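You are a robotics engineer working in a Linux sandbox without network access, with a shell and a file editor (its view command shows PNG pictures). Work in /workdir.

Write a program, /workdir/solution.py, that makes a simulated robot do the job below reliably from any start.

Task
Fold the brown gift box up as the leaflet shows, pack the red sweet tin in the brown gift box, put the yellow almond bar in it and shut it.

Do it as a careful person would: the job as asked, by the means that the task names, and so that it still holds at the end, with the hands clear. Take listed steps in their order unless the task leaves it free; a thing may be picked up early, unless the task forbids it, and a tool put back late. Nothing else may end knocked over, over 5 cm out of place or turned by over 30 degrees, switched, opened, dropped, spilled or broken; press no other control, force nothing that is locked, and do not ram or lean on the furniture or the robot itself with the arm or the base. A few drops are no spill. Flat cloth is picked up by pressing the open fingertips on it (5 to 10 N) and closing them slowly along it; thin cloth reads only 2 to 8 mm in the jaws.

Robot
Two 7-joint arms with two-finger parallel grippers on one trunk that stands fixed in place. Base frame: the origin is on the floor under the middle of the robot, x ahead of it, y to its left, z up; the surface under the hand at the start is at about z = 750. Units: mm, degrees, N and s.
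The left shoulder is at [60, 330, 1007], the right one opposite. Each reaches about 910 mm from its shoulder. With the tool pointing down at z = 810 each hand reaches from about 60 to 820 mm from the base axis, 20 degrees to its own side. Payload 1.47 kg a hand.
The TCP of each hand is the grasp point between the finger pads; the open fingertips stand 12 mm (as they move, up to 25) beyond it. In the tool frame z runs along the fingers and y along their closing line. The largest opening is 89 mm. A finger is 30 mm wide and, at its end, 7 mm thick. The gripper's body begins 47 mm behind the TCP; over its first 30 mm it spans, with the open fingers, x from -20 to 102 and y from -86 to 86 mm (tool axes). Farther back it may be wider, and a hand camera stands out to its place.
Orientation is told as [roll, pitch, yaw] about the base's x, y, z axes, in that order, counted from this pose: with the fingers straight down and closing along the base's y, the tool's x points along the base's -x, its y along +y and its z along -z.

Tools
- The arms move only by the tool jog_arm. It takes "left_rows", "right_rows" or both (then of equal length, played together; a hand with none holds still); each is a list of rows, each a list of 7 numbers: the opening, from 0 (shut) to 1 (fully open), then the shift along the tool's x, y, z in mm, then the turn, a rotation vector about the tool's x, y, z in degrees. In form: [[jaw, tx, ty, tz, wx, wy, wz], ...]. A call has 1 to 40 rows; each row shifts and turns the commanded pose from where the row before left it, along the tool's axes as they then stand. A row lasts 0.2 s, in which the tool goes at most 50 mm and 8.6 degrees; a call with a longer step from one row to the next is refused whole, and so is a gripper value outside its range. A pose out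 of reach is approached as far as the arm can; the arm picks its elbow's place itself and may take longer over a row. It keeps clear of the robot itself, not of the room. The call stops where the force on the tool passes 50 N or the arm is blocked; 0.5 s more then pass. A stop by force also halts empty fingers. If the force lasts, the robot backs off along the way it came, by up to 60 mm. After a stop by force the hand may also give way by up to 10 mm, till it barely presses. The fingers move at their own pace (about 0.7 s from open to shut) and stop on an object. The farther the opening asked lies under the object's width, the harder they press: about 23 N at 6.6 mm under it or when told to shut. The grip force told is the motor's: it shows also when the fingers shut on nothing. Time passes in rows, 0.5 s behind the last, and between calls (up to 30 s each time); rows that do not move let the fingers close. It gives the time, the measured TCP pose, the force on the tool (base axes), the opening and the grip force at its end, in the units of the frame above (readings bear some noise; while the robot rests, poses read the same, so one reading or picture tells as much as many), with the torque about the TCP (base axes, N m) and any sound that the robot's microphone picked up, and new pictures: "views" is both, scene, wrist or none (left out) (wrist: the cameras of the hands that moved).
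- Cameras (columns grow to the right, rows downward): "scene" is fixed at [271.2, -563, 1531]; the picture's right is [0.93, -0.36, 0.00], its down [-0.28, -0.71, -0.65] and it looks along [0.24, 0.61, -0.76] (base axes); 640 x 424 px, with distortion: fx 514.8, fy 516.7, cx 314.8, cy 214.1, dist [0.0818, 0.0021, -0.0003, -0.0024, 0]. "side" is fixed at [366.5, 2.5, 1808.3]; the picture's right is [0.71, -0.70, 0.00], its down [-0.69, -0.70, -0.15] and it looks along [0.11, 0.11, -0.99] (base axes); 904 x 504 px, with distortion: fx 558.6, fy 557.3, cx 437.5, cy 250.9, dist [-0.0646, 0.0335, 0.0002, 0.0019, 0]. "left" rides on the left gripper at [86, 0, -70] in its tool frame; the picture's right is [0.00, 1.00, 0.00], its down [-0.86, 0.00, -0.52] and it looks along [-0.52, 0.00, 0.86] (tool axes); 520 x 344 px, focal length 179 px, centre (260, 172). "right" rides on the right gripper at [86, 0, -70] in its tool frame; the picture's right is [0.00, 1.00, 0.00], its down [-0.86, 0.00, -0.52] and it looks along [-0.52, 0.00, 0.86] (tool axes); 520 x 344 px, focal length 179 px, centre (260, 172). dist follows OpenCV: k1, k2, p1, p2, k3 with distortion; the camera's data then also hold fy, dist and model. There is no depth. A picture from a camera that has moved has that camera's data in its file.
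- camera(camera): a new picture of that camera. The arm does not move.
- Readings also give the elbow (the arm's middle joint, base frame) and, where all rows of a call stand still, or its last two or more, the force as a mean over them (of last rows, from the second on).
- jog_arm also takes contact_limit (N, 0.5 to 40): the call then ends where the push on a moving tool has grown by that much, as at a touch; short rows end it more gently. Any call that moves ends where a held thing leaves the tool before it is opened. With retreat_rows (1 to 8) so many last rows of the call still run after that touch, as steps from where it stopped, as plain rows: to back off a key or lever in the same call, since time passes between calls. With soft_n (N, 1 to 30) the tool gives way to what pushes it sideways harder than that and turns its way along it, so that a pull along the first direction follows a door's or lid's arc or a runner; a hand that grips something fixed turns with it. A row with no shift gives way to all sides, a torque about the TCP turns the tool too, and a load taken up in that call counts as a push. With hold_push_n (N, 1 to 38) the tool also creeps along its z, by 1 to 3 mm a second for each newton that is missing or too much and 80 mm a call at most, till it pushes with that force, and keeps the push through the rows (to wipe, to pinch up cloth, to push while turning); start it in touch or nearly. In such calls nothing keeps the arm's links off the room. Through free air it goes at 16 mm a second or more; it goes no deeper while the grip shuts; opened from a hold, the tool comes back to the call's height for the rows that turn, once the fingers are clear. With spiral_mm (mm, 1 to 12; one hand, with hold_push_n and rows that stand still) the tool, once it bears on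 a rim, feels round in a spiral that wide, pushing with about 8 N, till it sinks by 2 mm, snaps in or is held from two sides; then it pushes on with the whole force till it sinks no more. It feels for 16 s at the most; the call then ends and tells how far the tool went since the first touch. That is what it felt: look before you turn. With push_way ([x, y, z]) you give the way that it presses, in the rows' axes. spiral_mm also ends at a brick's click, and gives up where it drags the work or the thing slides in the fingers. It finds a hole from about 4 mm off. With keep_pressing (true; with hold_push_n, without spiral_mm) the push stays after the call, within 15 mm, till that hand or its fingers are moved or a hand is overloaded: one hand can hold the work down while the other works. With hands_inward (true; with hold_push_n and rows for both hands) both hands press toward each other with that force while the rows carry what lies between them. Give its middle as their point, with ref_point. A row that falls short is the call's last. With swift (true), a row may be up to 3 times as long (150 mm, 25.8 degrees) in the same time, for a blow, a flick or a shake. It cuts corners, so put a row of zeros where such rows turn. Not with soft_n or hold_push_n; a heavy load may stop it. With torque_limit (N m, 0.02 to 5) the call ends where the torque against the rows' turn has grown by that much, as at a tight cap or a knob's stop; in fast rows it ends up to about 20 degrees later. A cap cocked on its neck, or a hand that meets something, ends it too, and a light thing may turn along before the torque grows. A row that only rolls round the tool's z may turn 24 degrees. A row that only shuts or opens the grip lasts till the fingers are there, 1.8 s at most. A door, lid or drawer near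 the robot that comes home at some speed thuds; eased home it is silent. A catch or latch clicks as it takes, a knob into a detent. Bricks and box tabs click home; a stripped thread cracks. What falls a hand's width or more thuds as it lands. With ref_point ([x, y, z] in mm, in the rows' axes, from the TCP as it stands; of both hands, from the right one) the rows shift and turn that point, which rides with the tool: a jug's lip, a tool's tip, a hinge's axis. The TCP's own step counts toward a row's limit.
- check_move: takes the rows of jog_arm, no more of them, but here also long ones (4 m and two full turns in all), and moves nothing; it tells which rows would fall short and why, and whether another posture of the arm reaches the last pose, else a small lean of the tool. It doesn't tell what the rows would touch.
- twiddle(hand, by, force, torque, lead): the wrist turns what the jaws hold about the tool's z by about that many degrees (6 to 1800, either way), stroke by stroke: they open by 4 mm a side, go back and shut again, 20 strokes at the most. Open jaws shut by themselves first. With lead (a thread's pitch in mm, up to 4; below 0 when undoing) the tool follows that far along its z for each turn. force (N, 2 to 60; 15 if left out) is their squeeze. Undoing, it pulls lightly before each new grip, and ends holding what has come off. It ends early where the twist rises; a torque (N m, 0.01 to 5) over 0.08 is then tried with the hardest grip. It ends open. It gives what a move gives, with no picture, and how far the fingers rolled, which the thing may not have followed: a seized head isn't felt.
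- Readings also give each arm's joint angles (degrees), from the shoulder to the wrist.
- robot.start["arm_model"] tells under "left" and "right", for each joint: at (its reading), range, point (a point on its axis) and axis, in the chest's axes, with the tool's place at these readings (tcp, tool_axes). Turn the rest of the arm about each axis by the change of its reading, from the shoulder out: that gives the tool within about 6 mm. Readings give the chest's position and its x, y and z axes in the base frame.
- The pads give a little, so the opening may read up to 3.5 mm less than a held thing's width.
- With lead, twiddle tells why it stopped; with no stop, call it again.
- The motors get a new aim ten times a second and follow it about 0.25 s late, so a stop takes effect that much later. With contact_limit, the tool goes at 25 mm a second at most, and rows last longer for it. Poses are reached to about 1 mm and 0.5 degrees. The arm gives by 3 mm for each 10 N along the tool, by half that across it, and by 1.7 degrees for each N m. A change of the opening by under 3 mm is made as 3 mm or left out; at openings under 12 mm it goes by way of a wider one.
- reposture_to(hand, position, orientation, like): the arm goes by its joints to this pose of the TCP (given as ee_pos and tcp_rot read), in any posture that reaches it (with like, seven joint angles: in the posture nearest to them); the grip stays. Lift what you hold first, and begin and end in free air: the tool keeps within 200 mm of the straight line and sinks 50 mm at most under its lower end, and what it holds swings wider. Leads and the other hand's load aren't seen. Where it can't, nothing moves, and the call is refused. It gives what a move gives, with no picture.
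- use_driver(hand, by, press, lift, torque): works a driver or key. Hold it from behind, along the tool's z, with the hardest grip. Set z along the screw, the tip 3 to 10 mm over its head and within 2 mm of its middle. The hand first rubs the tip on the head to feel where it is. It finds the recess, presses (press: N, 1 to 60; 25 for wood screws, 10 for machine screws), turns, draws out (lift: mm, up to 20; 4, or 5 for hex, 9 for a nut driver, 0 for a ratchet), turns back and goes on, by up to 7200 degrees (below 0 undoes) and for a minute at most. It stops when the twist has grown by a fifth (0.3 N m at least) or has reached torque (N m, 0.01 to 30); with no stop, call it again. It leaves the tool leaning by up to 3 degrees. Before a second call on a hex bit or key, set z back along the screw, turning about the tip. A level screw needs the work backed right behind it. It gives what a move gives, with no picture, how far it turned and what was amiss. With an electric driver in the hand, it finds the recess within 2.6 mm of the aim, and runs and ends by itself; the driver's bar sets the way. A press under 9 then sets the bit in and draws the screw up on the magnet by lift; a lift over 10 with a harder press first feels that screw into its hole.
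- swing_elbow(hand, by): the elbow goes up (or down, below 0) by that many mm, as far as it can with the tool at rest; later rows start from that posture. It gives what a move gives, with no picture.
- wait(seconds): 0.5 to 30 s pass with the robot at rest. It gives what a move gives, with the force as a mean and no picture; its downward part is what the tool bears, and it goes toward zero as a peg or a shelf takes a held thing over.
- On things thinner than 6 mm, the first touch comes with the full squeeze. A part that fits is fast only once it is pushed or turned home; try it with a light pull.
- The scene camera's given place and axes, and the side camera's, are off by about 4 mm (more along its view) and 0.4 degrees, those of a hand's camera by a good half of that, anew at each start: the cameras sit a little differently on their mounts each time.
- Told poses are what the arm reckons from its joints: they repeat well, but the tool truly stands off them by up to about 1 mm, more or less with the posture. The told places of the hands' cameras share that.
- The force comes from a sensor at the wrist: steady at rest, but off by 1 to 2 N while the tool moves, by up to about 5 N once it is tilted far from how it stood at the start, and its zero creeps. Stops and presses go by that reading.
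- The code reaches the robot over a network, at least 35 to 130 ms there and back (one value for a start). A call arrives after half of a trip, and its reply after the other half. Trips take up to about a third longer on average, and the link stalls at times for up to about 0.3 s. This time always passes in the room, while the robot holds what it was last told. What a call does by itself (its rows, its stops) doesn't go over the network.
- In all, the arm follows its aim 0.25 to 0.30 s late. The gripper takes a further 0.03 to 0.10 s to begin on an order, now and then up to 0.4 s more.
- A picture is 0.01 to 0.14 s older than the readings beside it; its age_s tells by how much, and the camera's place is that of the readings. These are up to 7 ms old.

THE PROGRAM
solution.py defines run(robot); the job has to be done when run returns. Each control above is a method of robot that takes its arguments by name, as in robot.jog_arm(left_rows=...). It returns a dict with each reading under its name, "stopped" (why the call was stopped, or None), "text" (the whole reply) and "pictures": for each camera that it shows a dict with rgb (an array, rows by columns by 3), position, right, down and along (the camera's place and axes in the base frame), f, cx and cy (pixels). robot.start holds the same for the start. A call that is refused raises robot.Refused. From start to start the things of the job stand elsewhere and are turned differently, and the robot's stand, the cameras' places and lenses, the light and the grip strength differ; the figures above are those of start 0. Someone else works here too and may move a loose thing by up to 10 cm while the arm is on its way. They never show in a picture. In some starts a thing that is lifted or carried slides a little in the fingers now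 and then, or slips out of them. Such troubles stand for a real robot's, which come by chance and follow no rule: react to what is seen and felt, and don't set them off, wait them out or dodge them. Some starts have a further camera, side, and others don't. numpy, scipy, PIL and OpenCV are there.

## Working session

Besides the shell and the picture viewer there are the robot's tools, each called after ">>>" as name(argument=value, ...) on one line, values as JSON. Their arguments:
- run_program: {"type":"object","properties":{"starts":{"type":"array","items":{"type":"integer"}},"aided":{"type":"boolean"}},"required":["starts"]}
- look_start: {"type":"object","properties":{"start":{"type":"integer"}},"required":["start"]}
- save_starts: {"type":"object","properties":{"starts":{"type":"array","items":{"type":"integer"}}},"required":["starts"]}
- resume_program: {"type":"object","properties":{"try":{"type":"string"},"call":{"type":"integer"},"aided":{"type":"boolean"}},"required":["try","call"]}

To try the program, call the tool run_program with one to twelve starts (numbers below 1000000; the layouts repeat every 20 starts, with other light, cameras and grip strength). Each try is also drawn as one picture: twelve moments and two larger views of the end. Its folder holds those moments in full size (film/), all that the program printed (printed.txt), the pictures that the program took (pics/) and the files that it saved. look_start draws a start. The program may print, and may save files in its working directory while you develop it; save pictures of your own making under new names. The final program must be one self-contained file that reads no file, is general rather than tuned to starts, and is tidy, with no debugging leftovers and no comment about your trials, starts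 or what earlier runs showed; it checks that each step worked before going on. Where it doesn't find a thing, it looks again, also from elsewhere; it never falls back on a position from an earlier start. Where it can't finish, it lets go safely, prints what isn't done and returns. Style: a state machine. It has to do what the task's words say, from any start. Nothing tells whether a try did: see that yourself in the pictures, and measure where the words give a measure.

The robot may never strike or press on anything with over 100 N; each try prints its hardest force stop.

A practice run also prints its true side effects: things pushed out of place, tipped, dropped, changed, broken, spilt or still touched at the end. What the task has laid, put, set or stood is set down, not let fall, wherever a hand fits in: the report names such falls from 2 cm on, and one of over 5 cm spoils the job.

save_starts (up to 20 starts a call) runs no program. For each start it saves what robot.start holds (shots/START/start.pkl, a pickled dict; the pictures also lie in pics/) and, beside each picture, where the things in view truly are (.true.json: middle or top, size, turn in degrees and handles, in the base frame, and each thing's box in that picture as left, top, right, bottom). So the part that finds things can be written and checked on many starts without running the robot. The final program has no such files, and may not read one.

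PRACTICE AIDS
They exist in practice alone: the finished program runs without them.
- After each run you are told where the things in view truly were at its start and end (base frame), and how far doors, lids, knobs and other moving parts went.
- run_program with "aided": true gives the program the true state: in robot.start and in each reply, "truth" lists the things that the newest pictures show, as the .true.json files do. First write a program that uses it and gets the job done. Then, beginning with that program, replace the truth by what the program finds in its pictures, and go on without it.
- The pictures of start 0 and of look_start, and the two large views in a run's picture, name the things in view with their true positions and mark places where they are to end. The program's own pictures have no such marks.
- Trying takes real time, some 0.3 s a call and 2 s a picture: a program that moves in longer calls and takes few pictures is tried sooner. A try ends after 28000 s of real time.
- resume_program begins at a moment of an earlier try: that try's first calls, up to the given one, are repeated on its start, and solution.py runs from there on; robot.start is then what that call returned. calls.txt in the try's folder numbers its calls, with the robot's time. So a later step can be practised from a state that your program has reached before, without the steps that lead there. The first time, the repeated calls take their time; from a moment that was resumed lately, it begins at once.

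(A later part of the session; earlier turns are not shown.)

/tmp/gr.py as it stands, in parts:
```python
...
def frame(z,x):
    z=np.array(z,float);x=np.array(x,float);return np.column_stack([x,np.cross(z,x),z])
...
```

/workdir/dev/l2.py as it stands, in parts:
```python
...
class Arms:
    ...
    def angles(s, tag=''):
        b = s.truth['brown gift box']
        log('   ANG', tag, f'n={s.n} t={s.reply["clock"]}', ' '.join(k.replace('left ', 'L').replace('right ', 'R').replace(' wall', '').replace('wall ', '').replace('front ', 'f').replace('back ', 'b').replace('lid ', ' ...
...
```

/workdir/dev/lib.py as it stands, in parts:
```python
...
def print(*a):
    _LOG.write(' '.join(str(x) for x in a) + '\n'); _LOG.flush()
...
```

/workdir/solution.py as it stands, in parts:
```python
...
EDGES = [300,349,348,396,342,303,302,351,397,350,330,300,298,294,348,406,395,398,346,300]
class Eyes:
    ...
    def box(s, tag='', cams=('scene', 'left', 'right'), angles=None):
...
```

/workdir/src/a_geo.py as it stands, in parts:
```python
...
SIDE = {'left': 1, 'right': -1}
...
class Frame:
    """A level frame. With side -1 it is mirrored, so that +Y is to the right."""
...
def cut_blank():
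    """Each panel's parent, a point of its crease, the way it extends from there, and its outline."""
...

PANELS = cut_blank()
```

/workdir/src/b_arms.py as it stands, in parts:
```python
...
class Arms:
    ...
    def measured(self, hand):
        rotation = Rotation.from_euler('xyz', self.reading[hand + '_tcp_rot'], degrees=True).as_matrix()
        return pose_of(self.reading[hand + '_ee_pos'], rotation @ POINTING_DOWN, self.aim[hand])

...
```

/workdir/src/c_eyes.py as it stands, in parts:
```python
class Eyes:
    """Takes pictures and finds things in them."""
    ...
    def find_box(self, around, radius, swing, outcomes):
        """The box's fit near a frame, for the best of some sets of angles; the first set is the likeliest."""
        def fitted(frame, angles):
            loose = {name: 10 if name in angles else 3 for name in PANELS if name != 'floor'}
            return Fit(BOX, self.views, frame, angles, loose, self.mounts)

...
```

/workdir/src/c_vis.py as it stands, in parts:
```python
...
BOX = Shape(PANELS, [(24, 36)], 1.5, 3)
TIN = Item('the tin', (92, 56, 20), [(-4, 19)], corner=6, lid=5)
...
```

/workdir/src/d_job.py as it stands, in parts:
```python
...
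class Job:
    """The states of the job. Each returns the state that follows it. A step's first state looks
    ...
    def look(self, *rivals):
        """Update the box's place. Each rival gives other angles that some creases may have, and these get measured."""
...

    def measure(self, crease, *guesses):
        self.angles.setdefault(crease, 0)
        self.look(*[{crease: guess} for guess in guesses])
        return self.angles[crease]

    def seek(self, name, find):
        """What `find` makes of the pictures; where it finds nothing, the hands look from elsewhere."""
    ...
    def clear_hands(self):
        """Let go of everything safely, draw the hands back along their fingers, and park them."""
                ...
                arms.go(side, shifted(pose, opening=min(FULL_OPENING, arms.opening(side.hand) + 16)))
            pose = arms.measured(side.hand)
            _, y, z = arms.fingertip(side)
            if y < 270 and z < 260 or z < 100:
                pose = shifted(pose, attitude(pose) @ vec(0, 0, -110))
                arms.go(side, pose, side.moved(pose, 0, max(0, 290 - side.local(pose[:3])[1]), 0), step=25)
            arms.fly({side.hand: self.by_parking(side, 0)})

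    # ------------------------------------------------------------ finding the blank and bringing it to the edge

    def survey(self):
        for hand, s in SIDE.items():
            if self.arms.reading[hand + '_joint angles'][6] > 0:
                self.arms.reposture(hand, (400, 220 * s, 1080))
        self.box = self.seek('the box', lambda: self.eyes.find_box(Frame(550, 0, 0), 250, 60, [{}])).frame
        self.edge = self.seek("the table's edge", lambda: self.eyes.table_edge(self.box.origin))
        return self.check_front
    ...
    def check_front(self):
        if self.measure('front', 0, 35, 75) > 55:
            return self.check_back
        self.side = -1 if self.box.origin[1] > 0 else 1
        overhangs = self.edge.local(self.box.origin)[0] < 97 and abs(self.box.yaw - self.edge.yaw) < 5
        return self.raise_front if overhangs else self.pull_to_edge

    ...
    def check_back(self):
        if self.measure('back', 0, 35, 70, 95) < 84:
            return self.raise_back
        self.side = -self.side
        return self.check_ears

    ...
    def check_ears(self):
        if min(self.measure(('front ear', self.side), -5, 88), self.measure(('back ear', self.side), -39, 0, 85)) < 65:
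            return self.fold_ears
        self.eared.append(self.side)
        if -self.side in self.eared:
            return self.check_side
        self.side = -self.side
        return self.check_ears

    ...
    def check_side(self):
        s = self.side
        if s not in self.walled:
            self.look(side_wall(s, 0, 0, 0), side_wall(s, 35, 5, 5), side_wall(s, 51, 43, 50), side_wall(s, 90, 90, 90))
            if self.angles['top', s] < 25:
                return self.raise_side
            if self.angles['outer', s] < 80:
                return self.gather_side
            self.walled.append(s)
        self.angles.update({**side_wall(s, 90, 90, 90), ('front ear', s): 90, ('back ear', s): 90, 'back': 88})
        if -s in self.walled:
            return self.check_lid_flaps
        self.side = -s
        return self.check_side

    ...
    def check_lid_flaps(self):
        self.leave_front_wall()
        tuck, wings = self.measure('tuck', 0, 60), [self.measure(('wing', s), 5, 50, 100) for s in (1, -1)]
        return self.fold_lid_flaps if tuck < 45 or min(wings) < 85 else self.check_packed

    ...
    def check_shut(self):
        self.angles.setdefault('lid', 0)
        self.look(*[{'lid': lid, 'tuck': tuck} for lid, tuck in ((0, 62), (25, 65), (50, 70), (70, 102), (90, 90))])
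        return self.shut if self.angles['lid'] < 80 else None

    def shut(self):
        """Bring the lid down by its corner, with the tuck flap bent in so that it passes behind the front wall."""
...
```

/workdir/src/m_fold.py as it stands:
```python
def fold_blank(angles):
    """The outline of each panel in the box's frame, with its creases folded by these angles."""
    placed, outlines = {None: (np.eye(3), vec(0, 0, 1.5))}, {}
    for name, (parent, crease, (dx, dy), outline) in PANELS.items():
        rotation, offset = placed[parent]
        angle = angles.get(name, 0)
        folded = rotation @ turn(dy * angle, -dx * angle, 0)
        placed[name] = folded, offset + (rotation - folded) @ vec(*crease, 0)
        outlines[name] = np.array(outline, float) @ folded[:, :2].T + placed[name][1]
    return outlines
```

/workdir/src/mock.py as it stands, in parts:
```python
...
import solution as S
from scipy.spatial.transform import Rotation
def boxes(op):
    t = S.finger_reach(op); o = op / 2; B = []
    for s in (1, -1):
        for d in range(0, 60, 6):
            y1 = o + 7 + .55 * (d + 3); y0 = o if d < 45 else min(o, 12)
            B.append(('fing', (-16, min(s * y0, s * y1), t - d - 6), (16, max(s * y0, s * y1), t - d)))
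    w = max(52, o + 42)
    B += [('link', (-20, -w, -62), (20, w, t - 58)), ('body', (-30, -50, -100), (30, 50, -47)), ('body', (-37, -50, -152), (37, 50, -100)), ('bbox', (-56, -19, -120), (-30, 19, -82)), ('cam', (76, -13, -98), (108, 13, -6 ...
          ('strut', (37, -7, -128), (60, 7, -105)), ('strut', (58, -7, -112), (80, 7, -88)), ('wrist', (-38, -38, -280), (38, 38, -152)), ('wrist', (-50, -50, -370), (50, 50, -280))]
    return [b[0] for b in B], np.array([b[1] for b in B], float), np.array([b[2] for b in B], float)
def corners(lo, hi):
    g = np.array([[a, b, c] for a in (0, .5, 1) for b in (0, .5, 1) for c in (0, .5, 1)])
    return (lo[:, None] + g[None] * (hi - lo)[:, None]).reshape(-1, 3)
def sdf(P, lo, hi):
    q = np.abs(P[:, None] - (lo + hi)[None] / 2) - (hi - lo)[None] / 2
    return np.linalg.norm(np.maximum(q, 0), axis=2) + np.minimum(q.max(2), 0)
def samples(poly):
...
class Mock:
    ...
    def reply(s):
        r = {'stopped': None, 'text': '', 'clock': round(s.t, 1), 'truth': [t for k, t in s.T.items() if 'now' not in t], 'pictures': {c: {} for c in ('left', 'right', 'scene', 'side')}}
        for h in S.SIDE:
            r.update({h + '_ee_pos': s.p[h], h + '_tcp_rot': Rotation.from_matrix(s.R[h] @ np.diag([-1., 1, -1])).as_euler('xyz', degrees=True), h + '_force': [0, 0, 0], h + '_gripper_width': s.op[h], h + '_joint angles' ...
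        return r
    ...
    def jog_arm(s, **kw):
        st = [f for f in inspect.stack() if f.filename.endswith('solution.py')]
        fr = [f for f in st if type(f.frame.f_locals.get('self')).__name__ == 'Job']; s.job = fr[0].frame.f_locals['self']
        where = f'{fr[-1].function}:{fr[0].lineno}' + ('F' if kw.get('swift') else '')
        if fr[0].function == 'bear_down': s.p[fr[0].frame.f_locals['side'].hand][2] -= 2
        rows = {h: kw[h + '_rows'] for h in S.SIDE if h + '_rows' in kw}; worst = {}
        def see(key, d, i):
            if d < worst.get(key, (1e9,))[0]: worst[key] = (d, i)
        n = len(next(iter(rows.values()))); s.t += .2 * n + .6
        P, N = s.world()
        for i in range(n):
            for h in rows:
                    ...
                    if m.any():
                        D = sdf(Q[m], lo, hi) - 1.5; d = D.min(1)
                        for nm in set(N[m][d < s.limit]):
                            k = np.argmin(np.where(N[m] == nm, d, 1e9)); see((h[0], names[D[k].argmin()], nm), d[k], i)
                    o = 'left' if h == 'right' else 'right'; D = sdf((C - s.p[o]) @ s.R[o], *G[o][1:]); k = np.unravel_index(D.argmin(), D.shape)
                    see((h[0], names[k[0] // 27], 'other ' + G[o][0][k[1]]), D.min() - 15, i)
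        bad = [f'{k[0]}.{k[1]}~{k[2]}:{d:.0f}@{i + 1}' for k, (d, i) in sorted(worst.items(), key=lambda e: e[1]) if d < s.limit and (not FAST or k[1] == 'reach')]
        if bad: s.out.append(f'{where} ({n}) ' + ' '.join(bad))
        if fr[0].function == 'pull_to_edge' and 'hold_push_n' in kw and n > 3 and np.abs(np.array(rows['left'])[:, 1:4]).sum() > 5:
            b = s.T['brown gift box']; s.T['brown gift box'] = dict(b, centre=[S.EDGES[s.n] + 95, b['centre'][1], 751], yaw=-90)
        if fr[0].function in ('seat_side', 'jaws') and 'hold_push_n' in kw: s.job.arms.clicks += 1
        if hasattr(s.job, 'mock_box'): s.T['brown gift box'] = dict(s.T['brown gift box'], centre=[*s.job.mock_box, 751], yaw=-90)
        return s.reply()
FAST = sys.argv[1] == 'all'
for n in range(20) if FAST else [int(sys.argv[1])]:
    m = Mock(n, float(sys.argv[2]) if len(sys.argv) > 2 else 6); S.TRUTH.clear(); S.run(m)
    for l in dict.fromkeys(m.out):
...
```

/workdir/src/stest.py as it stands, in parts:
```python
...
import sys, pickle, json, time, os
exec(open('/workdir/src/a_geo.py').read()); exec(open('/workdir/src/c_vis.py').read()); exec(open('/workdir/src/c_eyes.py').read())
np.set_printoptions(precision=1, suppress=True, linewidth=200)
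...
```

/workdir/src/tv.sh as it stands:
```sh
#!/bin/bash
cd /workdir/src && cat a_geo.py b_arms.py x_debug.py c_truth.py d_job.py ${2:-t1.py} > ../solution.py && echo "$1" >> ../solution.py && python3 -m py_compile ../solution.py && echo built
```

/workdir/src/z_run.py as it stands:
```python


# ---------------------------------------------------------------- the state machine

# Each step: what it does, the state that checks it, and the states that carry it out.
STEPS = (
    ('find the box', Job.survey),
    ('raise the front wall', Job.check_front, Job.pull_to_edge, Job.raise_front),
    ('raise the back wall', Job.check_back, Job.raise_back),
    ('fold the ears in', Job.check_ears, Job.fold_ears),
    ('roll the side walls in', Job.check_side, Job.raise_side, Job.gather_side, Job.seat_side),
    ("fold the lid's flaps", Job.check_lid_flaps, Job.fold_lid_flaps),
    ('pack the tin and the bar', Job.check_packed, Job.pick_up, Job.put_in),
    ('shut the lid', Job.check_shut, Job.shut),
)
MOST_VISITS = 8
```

```bash
cd /workdir/src; python3 - <<'E'
s=open('d_job.py').read()
s=s.replace('''    def measure(self, crease, *guesses):
        self.angles.setdefault(crease, 0)
        self.look(*[{crease: guess} for guess in guesses])
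        return self.angles[crease]
''','''    def measure(self, crease, *guesses):
        """The angle of a crease, which is either as expected or folded less, near one of the guesses."""
        expected = self.angles.setdefault(crease, 0)
        self.look(*[{crease: guess} for guess in guesses if guess < expected + 10])
        return self.angles[crease]
''')
s=s.replace("self.measure('front', 0, 35, 75)","self.measure('front', 0, 35)").replace("self.measure('back', 0, 35, 70, 95)","self.measure('back', 0, 35, 70)")
s=s.replace("self.side), -5, 88)","self.side), -5, 40)").replace("-39, 0, 85)","-39, 0, 40)").replace("self.measure('tuck', 0, 60)","self.measure('tuck', 0, 30)").replace("5, 50, 100)","5, 50)")
s=s.replace('''        s = self.side
        if s not in self.walled:
''','''        s = self.side
        if ('outer', s) not in self.angles:
            return self.raise_side
        if s not in self.walled:
''')
s=s.replace('''        self.angles.setdefault('lid', 0)
        self.look(*[{'lid': lid, 'tuck': tuck} for lid, tuck in ((0, 62), (25, 65), (50, 70), (70, 102), (90, 90))])
        return self.shut if self.angles['lid'] < 80 else None
''','''        if self.angles.setdefault('lid', 0):
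            self.look(*[{'lid': lid, 'tuck': tuck} for lid, tuck in ((0, 62), (25, 65), (50, 70), (70, 102))])
        return self.shut if self.angles['lid'] < 80 else None
''')
s=s.replace('''    # ------------------------------------------------------------ finding the blank''','''    def recover(self):
        self.clear_hands()
        if self.box:
            self.box = self.seek('the box', lambda: self.eyes.find_box(self.box, 200, 48, [self.angles])).frame

    # ------------------------------------------------------------ finding the blank''')
open('d_job.py','w').write(s)
s=open('c_eyes.py').read()
s=s.replace("loose = {name: 10 if name in angles else 3 for name in PANELS if name != 'floor'}","loose = {name: 10 if name in angles and name not in SIDE_WALLS else 2 for name in PANELS if name != 'floor'}")
open('c_eyes.py','w').write(s)
s=open('a_geo.py').read()
s=s.replace("PANELS = cut_blank()\n","PANELS = cut_blank()\nSIDE_WALLS = {(part, s) for part in ('outer', 'top', 'inner') for s in (1, -1)}\n")
open('a_geo.py','w').write(s)
s=open('z_run.py').read().replace('MOST_VISITS = 8\n','''MOST_VISITS = 6


def run(robot):
    job, visits = Job(robot), Counter()
    state, troubled = job.survey, False
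    while state:
        number = next(k for k, step in enumerate(STEPS) if state.__func__ in step)
        aim, check = STEPS[number][:2]
        visit = state.__name__, job.side, len(job.to_pack)
        visits[visit] += 1
        if visits[visit] > MOST_VISITS:
            give_up(job, [step[0] for step in STEPS[number:]])
            return
        try:
            if troubled:
                job.recover()
            state, troubled = state(), False
        except Trouble as trouble:
            print(f'While trying to {aim}: {trouble}.')
            state, troubled = getattr(job, check.__name__), True
    print('The box is folded, packed and shut.')


def give_up(job, left_to_do):
    try:
        job.clear_hands()
    except Trouble as trouble:
        print(f'While clearing the hands: {trouble}.')
    print('Not done: ' + ', '.join(left_to_do) + '.')
''')
open('z_run.py','w').write(s)
E
cat > x_debug.py <<'E'


# ================================================================ DEV ONLY
import pickle, inspect, traceback, time
np.set_printoptions(precision=1, suppress=True, linewidth=200)
_LOG, _J = open('log.txt', 'w'), open('joints.txt', 'w')
def log(*a):
    _LOG.write(' '.join(str(x) for x in a) + '\n'); _LOG.flush()
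TRUTH, SPY, SAVE, STOP_AT, MAX_TROUBLE = {}, [None], True, None, 3
short = lambda k: k.replace('left ', 'L').replace('right ', 'R').replace(' wall', '').replace('wall ', '').replace('front ', 'f').replace('back ', 'b').replace('lid ', '').replace(' flap', '')
class Spy:
    def __init__(s, robot):
        s.r = robot; s.start = robot.start; s.Refused = robot.Refused; s.n = 0; s.t = 0; s.ang = {}; s.pos = {}; s.note(robot.start)
    def note(s, rep):
        for t in (rep.get('truth') or []) if not isinstance(rep.get('truth'), dict) else rep['truth'].get('things', []):
            if t['name'] != 'lid' or 'now' in t: TRUTH[t['name'].replace('brown gift box ', '')] = dict(t, n=s.n)
        s.t = rep.get('clock', s.t); out = []
        for k, t in sorted(TRUTH.items()):
            if 'now' in t:
                if abs(t['now'] - s.ang.get(k, 0)) > 2.5: s.ang[k] = t['now']; out.append(f"{short(k)}={t['now']:.0f}")
            elif 'centre' in t:
                p = np.r_[t['centre'], t.get('yaw', 0), t.get('tilt', 0)]
                if k in s.pos and np.abs(p - s.pos[k]).max() > 4: out.append(f'{k[-3:]}{p.astype(int)}'.replace('  ', ' '))
                if k not in s.pos or np.abs(p - s.pos[k]).max() > 4: s.pos[k] = p
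        return ' '.join(out)
    def __getattr__(s, name):
        def f(**kw):
            rep = getattr(s.r, name)(**kw); s.n += 1; change = s.note(rep); text = rep.get('text', '')
            where = [f'{x.function}:{x.lineno}' for x in inspect.stack(0) if type(x.frame.f_locals.get('self')).__name__ == 'Job' and not x.function.startswith(('<', 'w_'))]
            if 'left_joint angles' in rep: _J.write(f"{s.n} {name} t={s.t} L {np.round(rep['left_joint angles']).astype(int)} {np.round(rep['left_ee_pos'])} R {np.round(rep['right_joint angles']).astype(int)} {np.round(rep['right_ee_pos'])}\n"); _J.flush()
            odd = [l[:120] for l in text.split('\n') if 'out of reach' in l or 'heard' in l]
            hands = ' '.join(f"{h[0]}:F{np.round(rep[h + '_force']).astype(int)}w{rep[h + '_gripper_width']:.1f}" for h in SIDE if h + '_rows' in kw)
            if name != 'camera' or change: log(f'  [{s.n}] t={s.t} {where[:1] and where[0]} {re.sub(" +", " ", hands)} {change}', ('STOP ' + rep['stopped'][:90]) if rep.get('stopped') else '', odd or '')
            return rep
        return f
_find_box, _find_item, _run = Eyes.find_box, Eyes.find_item, run
def w_find_box(self, around, radius, swing, outcomes):
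    fit = _find_box(self, around, radius, swing, outcomes); b = TRUTH.get('brown gift box')
    if SAVE and getattr(self, 'saved', None) is not self.views:
        self.saved = self.views
        pickle.dump(dict(pics={v.camera: v.picture for v in self.views}, truth=dict(TRUTH), outcomes=[dict(o) for o in outcomes], around=(*around.origin[:2], around.yaw), mounts=(self.mounts.errors, self.mounts.doubt), whites=self.whites), open(f'look{SPY[0].n:03d}.pkl', 'wb'))
    if not fit: log('   BOX not found'); return fit
    p = np.r_[fit.frame.origin[:2], fit.frame.yaw]; keys = {k for o in outcomes[1:] for k in o if o[k] != outcomes[0].get(k)}
    log('   BOX', p, 'err', p - np.r_[b['centre'][:2], b['yaw'] + 90] if b else '', f'{fit.matched}/{fit.expected}', ' '.join(f'{k}={fit.angles[k]:.0f}' for k in keys))
    return fit
def w_find_item(self, item, around, radius, swing=90):
    f = _find_item(self, item, around, radius, swing); t = TRUTH.get('red sweet tin' if item is TIN else 'yellow almond bar')
    if SAVE: pickle.dump(dict(pics={v.camera: v.picture for v in self.views}, truth=dict(TRUTH), around=(*around.origin, around.yaw), mounts=(self.mounts.errors, self.mounts.doubt), whites=self.whites), open(f'item{SPY[0].n:03d}.pkl', 'wb'))
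    log('   ITEM', item.name, f and np.r_[f.origin, f.yaw], 'err', np.r_[f.origin[:2] - t['centre'][:2], (f.yaw - t['yaw'] + 90) % 180 - 90] if f and t else '')
    return f
Eyes.find_box, Eyes.find_item = w_find_box, w_find_item
class Quit(Exception): pass
def _wrap(name):
    inner = getattr(Job, name)
    def w_state(self):
        log('--', name, self.side)
        if name == STOP_AT: raise Quit
        if SAVE: pickle.dump(dict({k: ((*v.origin, v.yaw, v.side) if isinstance(v, Frame) else v) for k, v in vars(self).items() if k in ('box', 'edge', 'spot', 'angles', 'side', 'holder', 'eared', 'walled', 'packed_side')}, left=len(self.to_pack), aim=self.arms.aim, carrying=self.arms.carrying, mounts=(self.eyes.mounts.errors, self.eyes.mounts.doubt), whites=self.eyes.whites, state=name), open(f'state{SPY[0].n:03d}.pkl', 'wb'))
        try: return inner(self)
        except Trouble as e:
            log('TROUBLE', e); self.troubles = getattr(self, 'troubles', 0) + 1
            if self.troubles > MAX_TROUBLE: raise Quit
            raise
    w_state.__name__ = name; setattr(Job, name, w_state); return w_state
STEPS = tuple((s[0], *[_wrap(f.__name__) for f in s[1:]]) for s in STEPS); _wrap('recover')
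RESUME = None
_survey = Job.survey
def w_survey(self):
    if not RESUME: return _survey(self)
    d = pickle.loads(RESUME)
    for k in ('box', 'edge', 'spot'): setattr(self, k, d[k] and Frame(d[k][0], d[k][1], d[k][3], d[k][4], d[k][2]))
    for k in ('angles', 'side', 'holder', 'eared', 'walled', 'packed_side'): setattr(self, k, d[k])
    self.to_pack = self.to_pack[2 - d['left']:]; self.arms.aim = d['aim']; self.arms.carrying = d['carrying']
    self.arms.aim = {h: self.arms.measured(h) for h in SIDE}; self.arms.unsure = set(SIDE)
    self.eyes.mounts.errors, self.eyes.mounts.doubt = d['mounts']; self.eyes.whites = d['whites']; self.eyes.cameras = list(d['whites']); self.looked_after = None
    return getattr(self, globals().get('RESUME_STATE', d['state']))
w_survey.__name__ = 'survey'; Job.survey = w_survey; STEPS = ((STEPS[0][0], w_survey),) + STEPS[1:]
def run(robot):
    SPY[0] = Spy(robot)
    if 'pictures' not in robot.start or not robot.start['pictures']: robot.start['pictures'] = {}
    try: _run(SPY[0])
    except Quit: log('QUIT')
    except Exception: log(traceback.format_exc()); raise
    log('END', SPY[0].t, ' '.join(f"{short(k)}={t['now']:.0f}" for k, t in sorted(TRUTH.items()) if 'now' in t))
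E
cat > dv.sh <<'E'
#!/bin/bash
# dv.sh [python overrides] [state pkl]: dev build with logging.   fin.sh: final build
cd /workdir/src && cat a_geo.py b_arms.py c_vis.py c_eyes.py d_job.py z_run.py x_debug.py > ../solution.py && echo "$1" >> ../solution.py
if [ -n "$2" ]; then python3 -c "import sys; print('RESUME =', repr(open(sys.argv[1],'rb').read()))" "$2" >> ../solution.py; fi
python3 -m py_compile ../solution.py && echo built
E
cat > fin.sh <<'E'
#!/bin/bash
cd /workdir/src && cat a_geo.py b_arms.py c_vis.py c_eyes.py d_job.py z_run.py > ../solution.py && python3 -m py_compile ../solution.py && echo built final
E
chmod +x dv.sh fin.sh; mkdir -p old; mv c_truth.py r_run.py t1.py tv.sh old/ 2>/dev/null; ./dv.sh; python3 -m pyflakes ../solution.py 2>&1 | head; grep -n "'lid'" old/../../bak/src_ctx6/x_debug.py | head -2; python3 - <<'E'
import pickle
L=pickle.load(open('/workdir/runs/036_start2/look31.pkl','rb')); print(list(L['truth'])); print(L['truth']['lid'])
import json; print([t for t in json.load(open('/workdir/shots/2/pics/000_side.true.json'))['things'] if 'lid' in t['name']])
E
```

```text
built
python3.13: No module named pyflakes
13:            if t['name'] != 'lid': TRUTH[t['name'].replace('brown gift box ', '')] = dict(t, n=s.n)
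['brown gift box', 'red sweet tin', 'inside', 'yellow almond bar', 'left front ear', 'left wall top', 'left inner wall', 'left outer wall', 'right front ear', 'front wall', 'right wall top', 'left back ear', 'right outer wall', 'right inner wall', 'back wall', 'right back ear', 'right lid wing', 'left lid wing', 'lid', 'carob jar', 'tuck flap']
{'name': 'brown gift box lid', 'centre': [445.0, -22.0, 812.0], 'moves': 'turns', 'axis': [-0.08, -1.0, 0.0], 'pivot': [507.0, -27.0, 814.0], 'now': 90.9, 'shut_open': [90.0, 0.0], 'n': 224}
[]
```

```bash
cd /workdir/src; sed -i "s/if t\['name'\] != 'lid' or 'now' in t:/if t['name'] != 'lid':/" x_debug.py; python3 - <<'E'
s=open('mock.py').read()
s=s.replace("from scipy.spatial.transform import Rotation\n","""from scipy.spatial.transform import Rotation
from types import SimpleNamespace as NS
exec(open('/workdir/src/m_fold.py').read(), vars(S)); S.SAVE = False
S.EDGES = [300,350,350,400,350,300,300,350,400,350,350,300,300,300,350,400,400,400,350,300]
M = [None]
def job_now(): return next(f.frame.f_locals['self'] for f in inspect.stack(0) if type(f.frame.f_locals.get('self')).__name__ == 'Job')
def find_box(self, around, radius, swing, outcomes):
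    b = M[0].T['brown gift box']; job = job_now()
    return NS(frame=S.Frame(*job.box.origin[:2], job.box.yaw) if job.box else S.Frame(*b['centre'][:2], b['yaw'] + 90), angles=dict(outcomes[0]))
def find_item(self, item, around, radius, swing=90):
    name = 'red sweet tin' if item is S.TIN else 'yellow almond bar'; t = M[0].T[name]; job = job_now()
    if radius == 30: M[0].packed = name; return around
    if getattr(M[0], 'packed', None) == name: return job.box.at(5, 44 if item is S.TIN else -23, 0)
    return around if radius == 20 else S.Frame(*t['centre'][:2], t['yaw'])
S.Eyes.__init__ = lambda self, robot: None; S.Eyes.look = lambda self, *c: None; S.Eyes.find_box = find_box; S.Eyes.find_item = find_item
S.Eyes.table_edge = lambda self, p: S.Frame(S.EDGES[M[0].n], p[1], 0)
""")
s=s.replace("h + '_gripper_width': s.op[h]","h + '_gripper_width': max(s.op[h], getattr(s, 'held', 2.9))")
s=s.replace("st = [f for f in inspect.stack() if f.filename.endswith('solution.py')]","st = [f for f in inspect.stack(0) if f.filename.endswith('solution.py') and not f.function.startswith('w_')]")
s=s.replace("        where = f'","        s.held = s.job.to_pack[0].width if fr[0].function in ('pick_up', 'put_in') else 2.9\n        where = f'",1)
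a=s.index("        if fr[0].function == 'pull_to_edge' and"); b=s.index("        if fr[0].function in ('seat_side'")
s=s[:a]+s[b:]
s=s.replace("""        if hasattr(s.job, 'mock_box'): s.T['brown gift box'] = dict(s.T['brown gift box'], centre=[*s.job.mock_box, 751], yaw=-90)\n""","")
s=s.replace("S.TRUTH.clear(); S.run(m)","M[0] = m; S.TRUTH.clear(); S.run(m)")
open('mock.py','w').write(s)
E
./dv.sh; time python3 mock.py 12 3 | cut -c1-260
```

```text
built
The box is folded, packed and shut.
12 pull_to_edge:767 (2) l.fing~table:3@2 r.fing~table:3@2
12 pull_to_edge:768 (3) l.fing~table:3@1 r.fing~table:3@1
12 pull_to_edge:769 (10) r.fing~inner-:-0@4 l.fing~inner+:-0@7 l.fing~table:3@1 r.fing~table:3@1
12 raise_front:802 (11) l.fing~front:-4@2
12 raise_back:842 (1) r.fing~front:-4@1
12 raise_back:845 (2) r.fing~front:-4@2
12 raise_back:850 (1) r.fing~floor:2@1
12 raise_back:850 (4) r.fing~floor:2@1
12 raise_back:860 (14) l.fing~wing+:-4@1
12 raise_back:866F (7) l.body~wing+:-23@1 l.link~wing+:-15@2 l.body~lid:-14@1 l.fing~wing+:-4@2 l.fing~lid:-4@1 l.fing~back:-2@1
12 fold_ears:695 (5) l.fing~front:-4@1
12 fold_ears:898 (4) l.fing~front:-4@1 l.body~wing+:-3@4 l.body~tuck:2@3
12 fold_ears:903 (14) r.body~front ear-:-7@12 r.fing~front ear-:-4@4
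12 fold_ears:905 (5) r.fing~front ear-:-4@1
12 fold_ears:908 (24) r.fing~back ear-:-4@4 r.body~wing-:-2@12 r.bbox~wing-:-1@16 r.link~wing-:1@12 r.fing~back:2@12 r.link~inner-:2@11
12 fold_ears:911 (7) r.fing~back ear-:-4@1 r.link~inner-:2@4
12 fold_ears:694F (4) r.fing~front:3@3
12 fold_ears:695 (5) r.fing~front:-4@2
12 fold_ears:903 (14) l.body~front ear+:-7@12 l.fing~front ear+:-4@4
12 fold_ears:905 (5) l.fing~front ear+:-4@1
12 fold_ears:908 (24) l.fing~back ear+:-4@4 l.link~inner+:2@11
12 fold_ears:911 (7) l.fing~back ear+:-4@1 l.link~inner+:2@4
12 raise_side:949 (3) r.fing~front:-2@1
12 raise_side:951 (3) r.fing~front:-4@3
12 raise_side:952 (3) r.fing~front:-4@1
12 raise_side:957 (15) l.fing~inner+:-3@1
12 raise_side:958 (2) r.fing~front:-4@2
12 raise_side:973 (31) l.link~inner+:-16@31 l.fing~inner+:-4@25 l.fing~back ear+:-3@27 l.fing~outer+:-1@31 l.fing~front ear+:-0@27
12 seat_side:984 (4) l.link~inner+:-15@1 l.fing~back ear+:-4@1 l.fing~front ear+:-4@1
12 seat_side:989 (7) l.body~inner+:-17@7 l.link~inner+:-16@4 l.fing~back ear+:-2@1 l.fing~top+:1@7 l.fing~front ear+:1@1 l.fing~outer+:1@7
12 seat_side:990 (3) l.body~inner+:-17@1 l.fing~back ear+:0@1 l.fing~top+:1@1 l.fing~outer+:1@1
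12 seat_side:993 (2) l.body~inner+:-17@1 l.fing~back ear+:-4@1 l.fing~front ear+:-4@1
12 seat_side:994 (5) l.body~inner+:-17@1 l.fing~back ear+:-4@1 l.fing~front ear+:-4@1
12 seat_side:995 (2) l.body~inner+:-17@1 l.fing~back ear+:0@1 l.fing~top+:1@1 l.fing~outer+:1@1
12 seat_side:996 (1) l.link~inner+:-16@1 l.fing~back ear+:0@1 l.fing~outer+:2@1 l.fing~top+:2@1
12 seat_side:997 (5) l.link~inner+:-15@1 l.fing~back ear+:0@1 l.fing~top+:2@1 l.fing~outer+:3@1
12 seat_side:998 (3) l.link~inner+:-13@1 l.fing~inner+:-4@2 l.fing~top+:1@1 l.fing~outer+:3@1
12 raise_side:695 (5) l.fing~front:-4@2
12 raise_side:949 (3) l.fing~front:-2@1
12 raise_side:951 (2) l.fing~front:-2@1
12 raise_side:952 (3) l.fing~front:-2@1
12 raise_side:957 (15) r.fing~inner-:-3@1
12 raise_side:958 (1) l.fing~front:-2@1
12 raise_side:973 (31) r.link~inner-:-16@31 r.fing~inner-:-4@25 r.fing~back ear-:-3@29 r.fing~outer-:-1@31 r.fing~front ear-:-0@27
12 seat_side:984 (4) r.link~inner-:-15@1 r.fing~back ear-:-4@1 r.fing~front ear-:-4@1
12 seat_side:989 (7) r.body~inner-:-17@7 r.link~inner-:-16@4 r.fing~back ear-:-2@1 r.fing~top-:1@7 r.fing~front ear-:1@1 r.fing~outer-:1@3
12 seat_side:990 (3) r.body~inner-:-17@1 r.fing~back ear-:0@1 r.fing~top-:1@1 r.fing~outer-:1@1
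12 seat_side:993 (2) r.body~inner-:-17@1 r.fing~back ear-:-4@1 r.fing~front ear-:-4@1
12 seat_side:994 (5) r.body~inner-:-17@1 r.fing~back ear-:-4@1 r.fing~front ear-:-4@1
12 seat_side:995 (2) r.body~inner-:-17@1 r.fing~back ear-:0@1 r.fing~top-:1@1 r.fing~outer-:1@1
12 seat_side:996 (1) r.link~inner-:-16@1 r.fing~back ear-:0@1 r.fing~outer-:2@1 r.fing~top-:2@1
12 seat_side:997 (5) r.link~inner-:-15@1 r.fing~back ear-:0@1 r.fing~top-:2@1 r.fing~outer-:3@1
12 seat_side:998 (3) r.link~inner-:-13@1 r.fing~inner-:-4@2 r.fing~top-:1@1 r.fing~outer-:3@1
12 fold_lid_flaps:1037 (5) r.fing~lid:-4@2 r.fing~wing-:-4@2 r.link~wing-:-4@2
12 fold_lid_flaps:1040 (11) l.fing~tuck:-4@3
12 fold_lid_flaps:1042 (3) l.link~tuck:-9@1 l.fing~tuck:-4@2
12 fold_lid_flaps:1030 (14) l.link~wing+:-15@14 l.fing~wing+:-4@6
12 fold_lid_flaps:1031 (5) l.link~wing+:-16@1 l.fing~lid:-4@2
12 fold_lid_flaps:1046 (2) r.link~wing-:-4@1
12 fold_lid_flaps:1030 (14) r.link~wing-:-15@14 r.fing~wing-:-4@5
12 fold_lid_flaps:1031 (5) r.link~wing-:-16@1 r.fing~lid:-4@2
12 fold_lid_flaps:1050 (4) l.fing~wing+:-4@1 r.fing~wing-:-4@1
12 pick_up:1092 (1) l.fing~tin:-4@1
12 put_in:1107 (28) l.fing~tin:-3@1
12 put_in:1118 (3) l.fing~floor:-1@3 l.fing~table:2@3
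12 put_in:1122 (1) l.link~inner+:-1@1 l.link~top+:-1@1
12 put_in:1137 (4) l.body~wing-:1@3
12 pick_up:1092 (1) r.fing~bar:-4@1
12 put_in:1107 (27) r.fing~bar:-0@1
12 put_in:1118 (3) r.fing~floor:3@3
12 put_in:1122 (1) r.link~top-:-2@1 r.link~inner-:-2@1 r.link~front ear-:3@1
12 shut:1185 (1) l.fing~top+:-2@1 l.fing~outer+:-0@1 l.fing~front ear+:2@1 l.fing~inner+:2@1
12 shut:1186 (3) l.fing~top+:-2@1 l.fing~outer+:-0@1 l.fing~front ear+:2@1 l.fing~inner+:2@1
12 shut:1188 (14) r.link~tuck:-12@8 r.fing~tuck:-4@5
12 shut:1190 (3) l.fing~top+:2@1
12 shut:1194 (4) r.fing~lid:-4@4
12 shut:1195 (5) r.fing~lid:-4@1
time 274 []
real	0m9.955s
user	0m9.030s
sys	0m0.856s
```

```bash
cd /workdir
cd src; python3 mock.py all 12 | cut -c1-200 | grep -v "^The box" | head -30
```

```text
8 fold_lid_flaps:1035F (24) r.reach~:11@24
time 273 []
```

>>> run_program(starts=[100,103,104,105,106,107,109,110,112,116,117,118], aided=true)

```text
start 100: the program ran to its end; ended at 318 s after 224 calls; force stops 0; side effects: none; picture: runs/040_start100/film.png
truly, at the start (base frame, mm): brown gift box middle [467.0, 54.0, 751.0], turned -83.0 degrees; red sweet tin middle [487.0, 353.0, 760.0], turned -94.0 degrees; brown gift box inside top [471.0, 54.0, 753.0], turned -83.0 degrees; yellow almond bar middle [493.0, -254.0, 759.0], turned -91.0 degrees; brown gift box left inner wall middle [443.0, 251.0, 751.0], turned to 0.0 degrees (shut 90.0, open 0.0); brown gift box left wall top middle [447.0, 217.0, 751.0], turned to 0.0 degrees (shut 90.0, open 0.0); brown gift box left front ear middle [358.0, 165.0, 751.0], turned to -0.0 degrees (shut 90.0, open 0.0); brown gift box left outer wall middle [451.0, 183.0, 751.0], turned to 0.0 degrees (shut 90.0,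 open 0.0); brown gift box left back ear middle [545.0, 188.0, 751.0], turned to 0.0 degrees (shut 90.0, open 0.0); brown gift box right front ear middle [388.0, -80.0, 751.0], turned to -0.0 degrees (shut 90.0, open 0.0); brown gift box right wall top middle [487.0, -110.0, 751.0], turned to 0.0 degrees (shut 90.0, open 0.0); brown gift box right outer wall middle [482.0, -75.0, 751.0], turned to 0.0 degrees (shut 90.0, open 0.0); brown gift box right inner wall middle [491.0, -144.0, 751.0], turned to 0.0 degrees (shut 90.0, open 0.0); brown gift box front wall middle [372.0, 42.0, 751.0], turned to 0.0 degrees (shut 90.0, open 0.0); brown gift box back wall middle [562.0, 65.0, 751.0], turned to -0.0 degrees (shut 90.0, open 0.0); brown gift box left lid wing middle [643.0, 187.0, 751.0], turned to 0.0 degrees (shut 90.0, open 0.0)
truly, at the end (base frame, mm): brown gift box middle [454.0, 56.0, 751.0], turned -89.0 degrees; red sweet tin middle [487.0, 353.0, 760.0], turned -94.0 degrees; brown gift box inside top [458.0, 56.0, 753.0], turned -89.0 degrees; yellow almond bar middle [493.0, -254.0, 759.0], turned -91.0 degrees; brown gift box left lid wing middle [494.0, 140.0, 879.0], turned to 100.0 degrees (shut 90.0, open 0.0); brown gift box left wall top middle [451.0, 151.0, 814.0], turned to 91.4 degrees (shut 90.0, open 0.0); brown gift box left outer wall middle [451.0, 154.0, 783.0], turned to 89.6 degrees (shut 90.0, open 0.0); brown gift box left inner wall middle [452.0, 147.0, 783.0], turned to 88.0 degrees (shut 90.0, open 0.0); brown gift box right lid wing middle [498.0, -25.0, 879.0], turned to 103.3 degrees (shut 90.0, open 0.0); brown gift box right wall top middle [456.0, -40.0, 815.0], turned to 89.6 degrees (shut 90.0, open 0.0); brown gift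 box right outer wall middle [456.0, -43.0, 783.0], turned to 89.6 degrees (shut 90.0, open 0.0); brown gift box lid middle [519.0, 57.0, 877.0], turned to -0.7 degrees (shut 90.0, open 0.0); brown gift box tuck flap middle [495.0, 57.0, 952.0], turned to 62.6 degrees (shut 90.0, open 0.0); brown gift box back wall middle [518.0, 57.0, 783.0], turned to 89.9 degrees (shut 90.0, open 0.0); lid middle [785.0, 325.0, 849.0], turned -75.0 degrees; carob jar middle [785.0, 325.0, 801.0], turned -75.0 degrees
truly, parts that move: brown gift box left inner wall turns from 90 (shut) to 0 (open) degrees: 0 at the start, 0 to 109.1 on the way, 88 at the end; brown gift box left wall top turns from 90 (shut) to 0 (open) degrees: 0 at the start, -0.3 to 99.3 on the way, 91.4 at the end; brown gift box left front ear turns from 90 (shut) to 0 (open) degrees: -0 at the start, -17.3 to 166 on the way, 89.6 at the end; brown gift box left outer wall turns from 90 (shut) to 0 (open) degrees: 0 at the start, 0 to 90.4 on the way, 89.6 at the end; brown gift box left back ear turns from 90 (shut) to 0 (open) degrees: 0 at the start, -78.4 to 156.9 on the way, 89.6 at the end; brown gift box right front ear turns from 90 (shut) to 0 (open) degrees: -0 at the start, -17.3 to 165 on the way, 89.6 at the end; brown gift box right wall top turns from 90 (shut) to 0 (open) degrees: 0 at the start, 0 to 90.9 on the way, 89.6 at the end; brown gift box right outer wall turns from 90 (shut) to 0 (open) degrees: 0 at the start, 0 to 90.4 on the way, 89.6 at the end
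While trying to pack the tin and the bar: the tin is no longer where it was.
While trying to pack the tin and the bar: the tin is no longer where it was.
While trying to pack the tin and the bar: the tin is no longer where it was.

start 103: the program ran to its end; ended at 372 s after 256 calls; force stops 0; side effects: none; picture: runs/040_start103/film.png
truly, at the start (base frame, mm): brown gift box middle [572.0, -99.0, 751.0], turned -94.0 degrees; red sweet tin middle [595.0, 208.0, 760.0], turned -88.0 degrees; brown gift box inside top [576.0, -99.0, 753.0], turned -94.0 degrees; yellow almond bar middle [600.0, -410.0, 759.0], turned -90.0 degrees; brown gift box left front ear middle [487.0, 31.0, 751.0], turned to -0.0 degrees (shut 90.0, open 0.0); brown gift box right front ear middle [470.0, -215.0, 751.0], turned to -0.0 degrees (shut 90.0, open 0.0); brown gift box left inner wall middle [586.0, 100.0, 751.0], turned to 0.0 degrees (shut 90.0, open 0.0); brown gift box left wall top middle [584.0, 66.0, 751.0], turned to 0.0 degrees (shut 90.0, open 0.0); brown gift box left outer wall middle [581.0, 31.0, 751.0], turned to 0.0 degrees (shut 90.0, open 0.0); brown gift box right wall top middle [561.0, -263.0, 751.0], turned to 0.0 degrees (shut 90.0, open 0.0); brown gift box right inner wall middle [559.0, -297.0, 751.0], turned to 0.0 degrees (shut 90.0, open 0.0); brown gift box right outer wall middle [564.0, -228.0, 751.0], turned to 0.0 degrees (shut 90.0, open 0.0); brown gift box front wall middle [477.0, -92.0, 751.0], turned to 0.0 degrees (shut 90.0, open 0.0); brown gift box left back ear middle [675.0, 18.0, 751.0], turned to 0.0 degrees (shut 90.0, open 0.0); brown gift box right back ear middle [658.0, -228.0, 751.0],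 turned to 0.0 degrees (shut 90.0, open 0.0); brown gift box back wall middle [668.0, -105.0, 751.0], turned to -0.0 degrees (shut 90.0, open 0.0)
truly, at the end (base frame, mm): brown gift box left wall top middle [496.0, -1.0, 814.0], turned to 94.1 degrees (shut 90.0, open 0.0); brown gift box right wall top middle [494.0, -192.0, 815.0], turned to 89.6 degrees (shut 90.0, open 0.0); brown gift box left outer wall middle [496.0, 2.0, 783.0], turned to 89.6 degrees (shut 90.0, open 0.0); brown gift box left inner wall middle [496.0, -5.0, 783.0], turned to 85.3 degrees (shut 90.0, open 0.0); brown gift box right outer wall middle [494.0, -195.0, 783.0], turned to 89.6 degrees (shut 90.0, open 0.0); brown gift box left lid wing middle [496.0, -15.0, 789.0], turned to 103.0 degrees (shut 90.0, open 0.0); brown gift box right inner wall middle [494.0, -188.0, 784.0], turned to 89.7 degrees (shut 90.0, open 0.0); brown gift box right lid wing middle [494.0, -179.0, 789.0], turned to 99.7 degrees (shut 90.0, open 0.0); brown gift box lid middle [495.0, -96.0, 812.0], turned to 90.9 degrees (shut 90.0, open 0.0); brown gift box front wall middle [431.0, -96.0, 783.0], turned to 89.2 degrees (shut 90.0, open 0.0); brown gift box tuck flap middle [434.0, -96.0, 782.0], turned to 88.7 degrees (shut 90.0, open 0.0); brown gift box back wall middle [558.0, -97.0, 783.0], turned to 91.2 degrees (shut 90.0, open 0.0); lid middle [885.0, 175.0, 849.0], turned -75.0 degrees; carob jar middle [885.0, 175.0, 801.0], turned -75.0 degrees
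truly, parts that move: brown gift box left front ear turns from 90 (shut) to 0 (open) degrees: -0 at the start, -16.9 to 165.8 on the way, 89.6 at the end; brown gift box right front ear turns from 90 (shut) to 0 (open) degrees: -0 at the start, -16.9 to 166.2 on the way, 89.6 at the end; brown gift box left inner wall turns from 90 (shut) to 0 (open) degrees: 0 at the start, 0 to 109.9 on the way, 85.3 at the end; brown gift box left wall top turns from 90 (shut) to 0 (open) degrees: 0 at the start, 0 to 98.8 on the way, 94.1 at the end; brown gift box left outer wall turns from 90 (shut) to 0 (open) degrees: 0 at the start, 0 to 90.4 on the way, 89.6 at the end; brown gift box right wall top turns from 90 (shut) to 0 (open) degrees: 0 at the start, -0.3 to 99.3 on the way, 89.6 at the end; brown gift box right inner wall turns from 90 (shut) to 0 (open) degrees: 0 at the start, 0 to 108.9 on the way, 89.7 at the end; brown gift box right outer wall turns from 90 (shut) to 0 (open) degrees: 0 at the start, 0 to 90.4 on the way, 89.6 at the end
The box is folded, packed and shut.

start 104: the program ran to its end; ended at 376 s after 262 calls; force stops 0; side effects: none; picture: runs/040_start104/film.png
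truly, at the start (base frame, mm): brown gift box middle [516.0, -102.0, 751.0], turned -74.0 degrees; red sweet tin middle [535.0, 204.0, 760.0], turned -77.0 degrees; brown gift box inside top [520.0, -101.0, 753.0], turned -74.0 degrees; yellow almond bar middle [542.0, -405.0, 759.0], turned -89.0 degrees; brown gift box left wall top middle [472.0, 57.0, 751.0], turned to 0.0 degrees (shut 90.0, open 0.0); brown gift box left inner wall middle [463.0, 90.0, 751.0], turned to 0.0 degrees (shut 90.0, open 0.0); brown gift box left outer wall middle [482.0, 23.0, 751.0], turned to 0.0 degrees (shut 90.0, open 0.0); brown gift box left front ear middle [392.0, -9.0, 751.0], turned to -0.0 degrees (shut 90.0, open 0.0); brown gift box left back ear middle [574.0, 42.0, 751.0], turned to 0.0 degrees (shut 90.0, open 0.0); brown gift box right inner wall middle [570.0, -294.0, 751.0], turned to 0.0 degrees (shut 90.0, open 0.0); brown gift box right front ear middle [459.0, -247.0, 751.0], turned to -0.0 degrees (shut 90.0, open 0.0); brown gift box right wall top middle [561.0, -261.0, 751.0], turned to 0.0 degrees (shut 90.0, open 0.0); brown gift box front wall middle [425.0, -128.0, 751.0], turned to 0.0 degrees (shut 90.0, open 0.0); brown gift box right outer wall middle [551.0, -228.0, 751.0], turned to 0.0 degrees (shut 90.0, open 0.0); brown gift box back wall middle [609.0, -77.0, 751.0], turned to -0.0 degrees (shut 90.0, open 0.0); brown gift box left lid wing middle [670.0, 55.0, 751.0], turned to 0.0 degrees (shut 90.0, open 0.0)
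truly, at the end (base frame, mm): brown gift box left wall top middle [478.0, -10.0, 814.0], turned to 93.7 degrees (shut 90.0, open 0.0); brown gift box right wall top middle [474.0, -200.0, 815.0], turned to 90.0 degrees (shut 90.0, open 0.0); brown gift box left outer wall middle [478.0, -6.0, 783.0], turned to 89.6 degrees (shut 90.0, open 0.0); brown gift box right outer wall middle [474.0, -203.0, 783.0], turned to 89.6 degrees (shut 90.0, open 0.0); brown gift box left inner wall middle [478.0, -13.0, 783.0], turned to 85.6 degrees (shut 90.0, open 0.0); brown gift box left lid wing middle [477.0, -23.0, 789.0], turned to 103.1 degrees (shut 90.0, open 0.0); brown gift box right inner wall middle [474.0, -196.0, 783.0], turned to 89.3 degrees (shut 90.0, open 0.0); brown gift box right lid wing middle [474.0, -188.0, 789.0], turned to 100.1 degrees (shut 90.0, open 0.0); brown gift box lid middle [476.0, -105.0, 812.0], turned to 90.9 degrees (shut 90.0, open 0.0); brown gift box front wall middle [411.0, -103.0, 783.0], turned to 89.2 degrees (shut 90.0, open 0.0); brown gift box tuck flap middle [414.0, -104.0, 782.0], turned to 88.7 degrees (shut 90.0, open 0.0); brown gift box back wall middle [539.0, -106.0, 783.0], turned to 91.2 degrees (shut 90.0, open 0.0); lid middle [835.0, 175.0, 849.0], turned -75.0 degrees; carob jar middle [835.0, 175.0, 801.0], turned -75.0 degrees; small dish middle [835.0, -445.0, 763.0], turned -90.0 degrees
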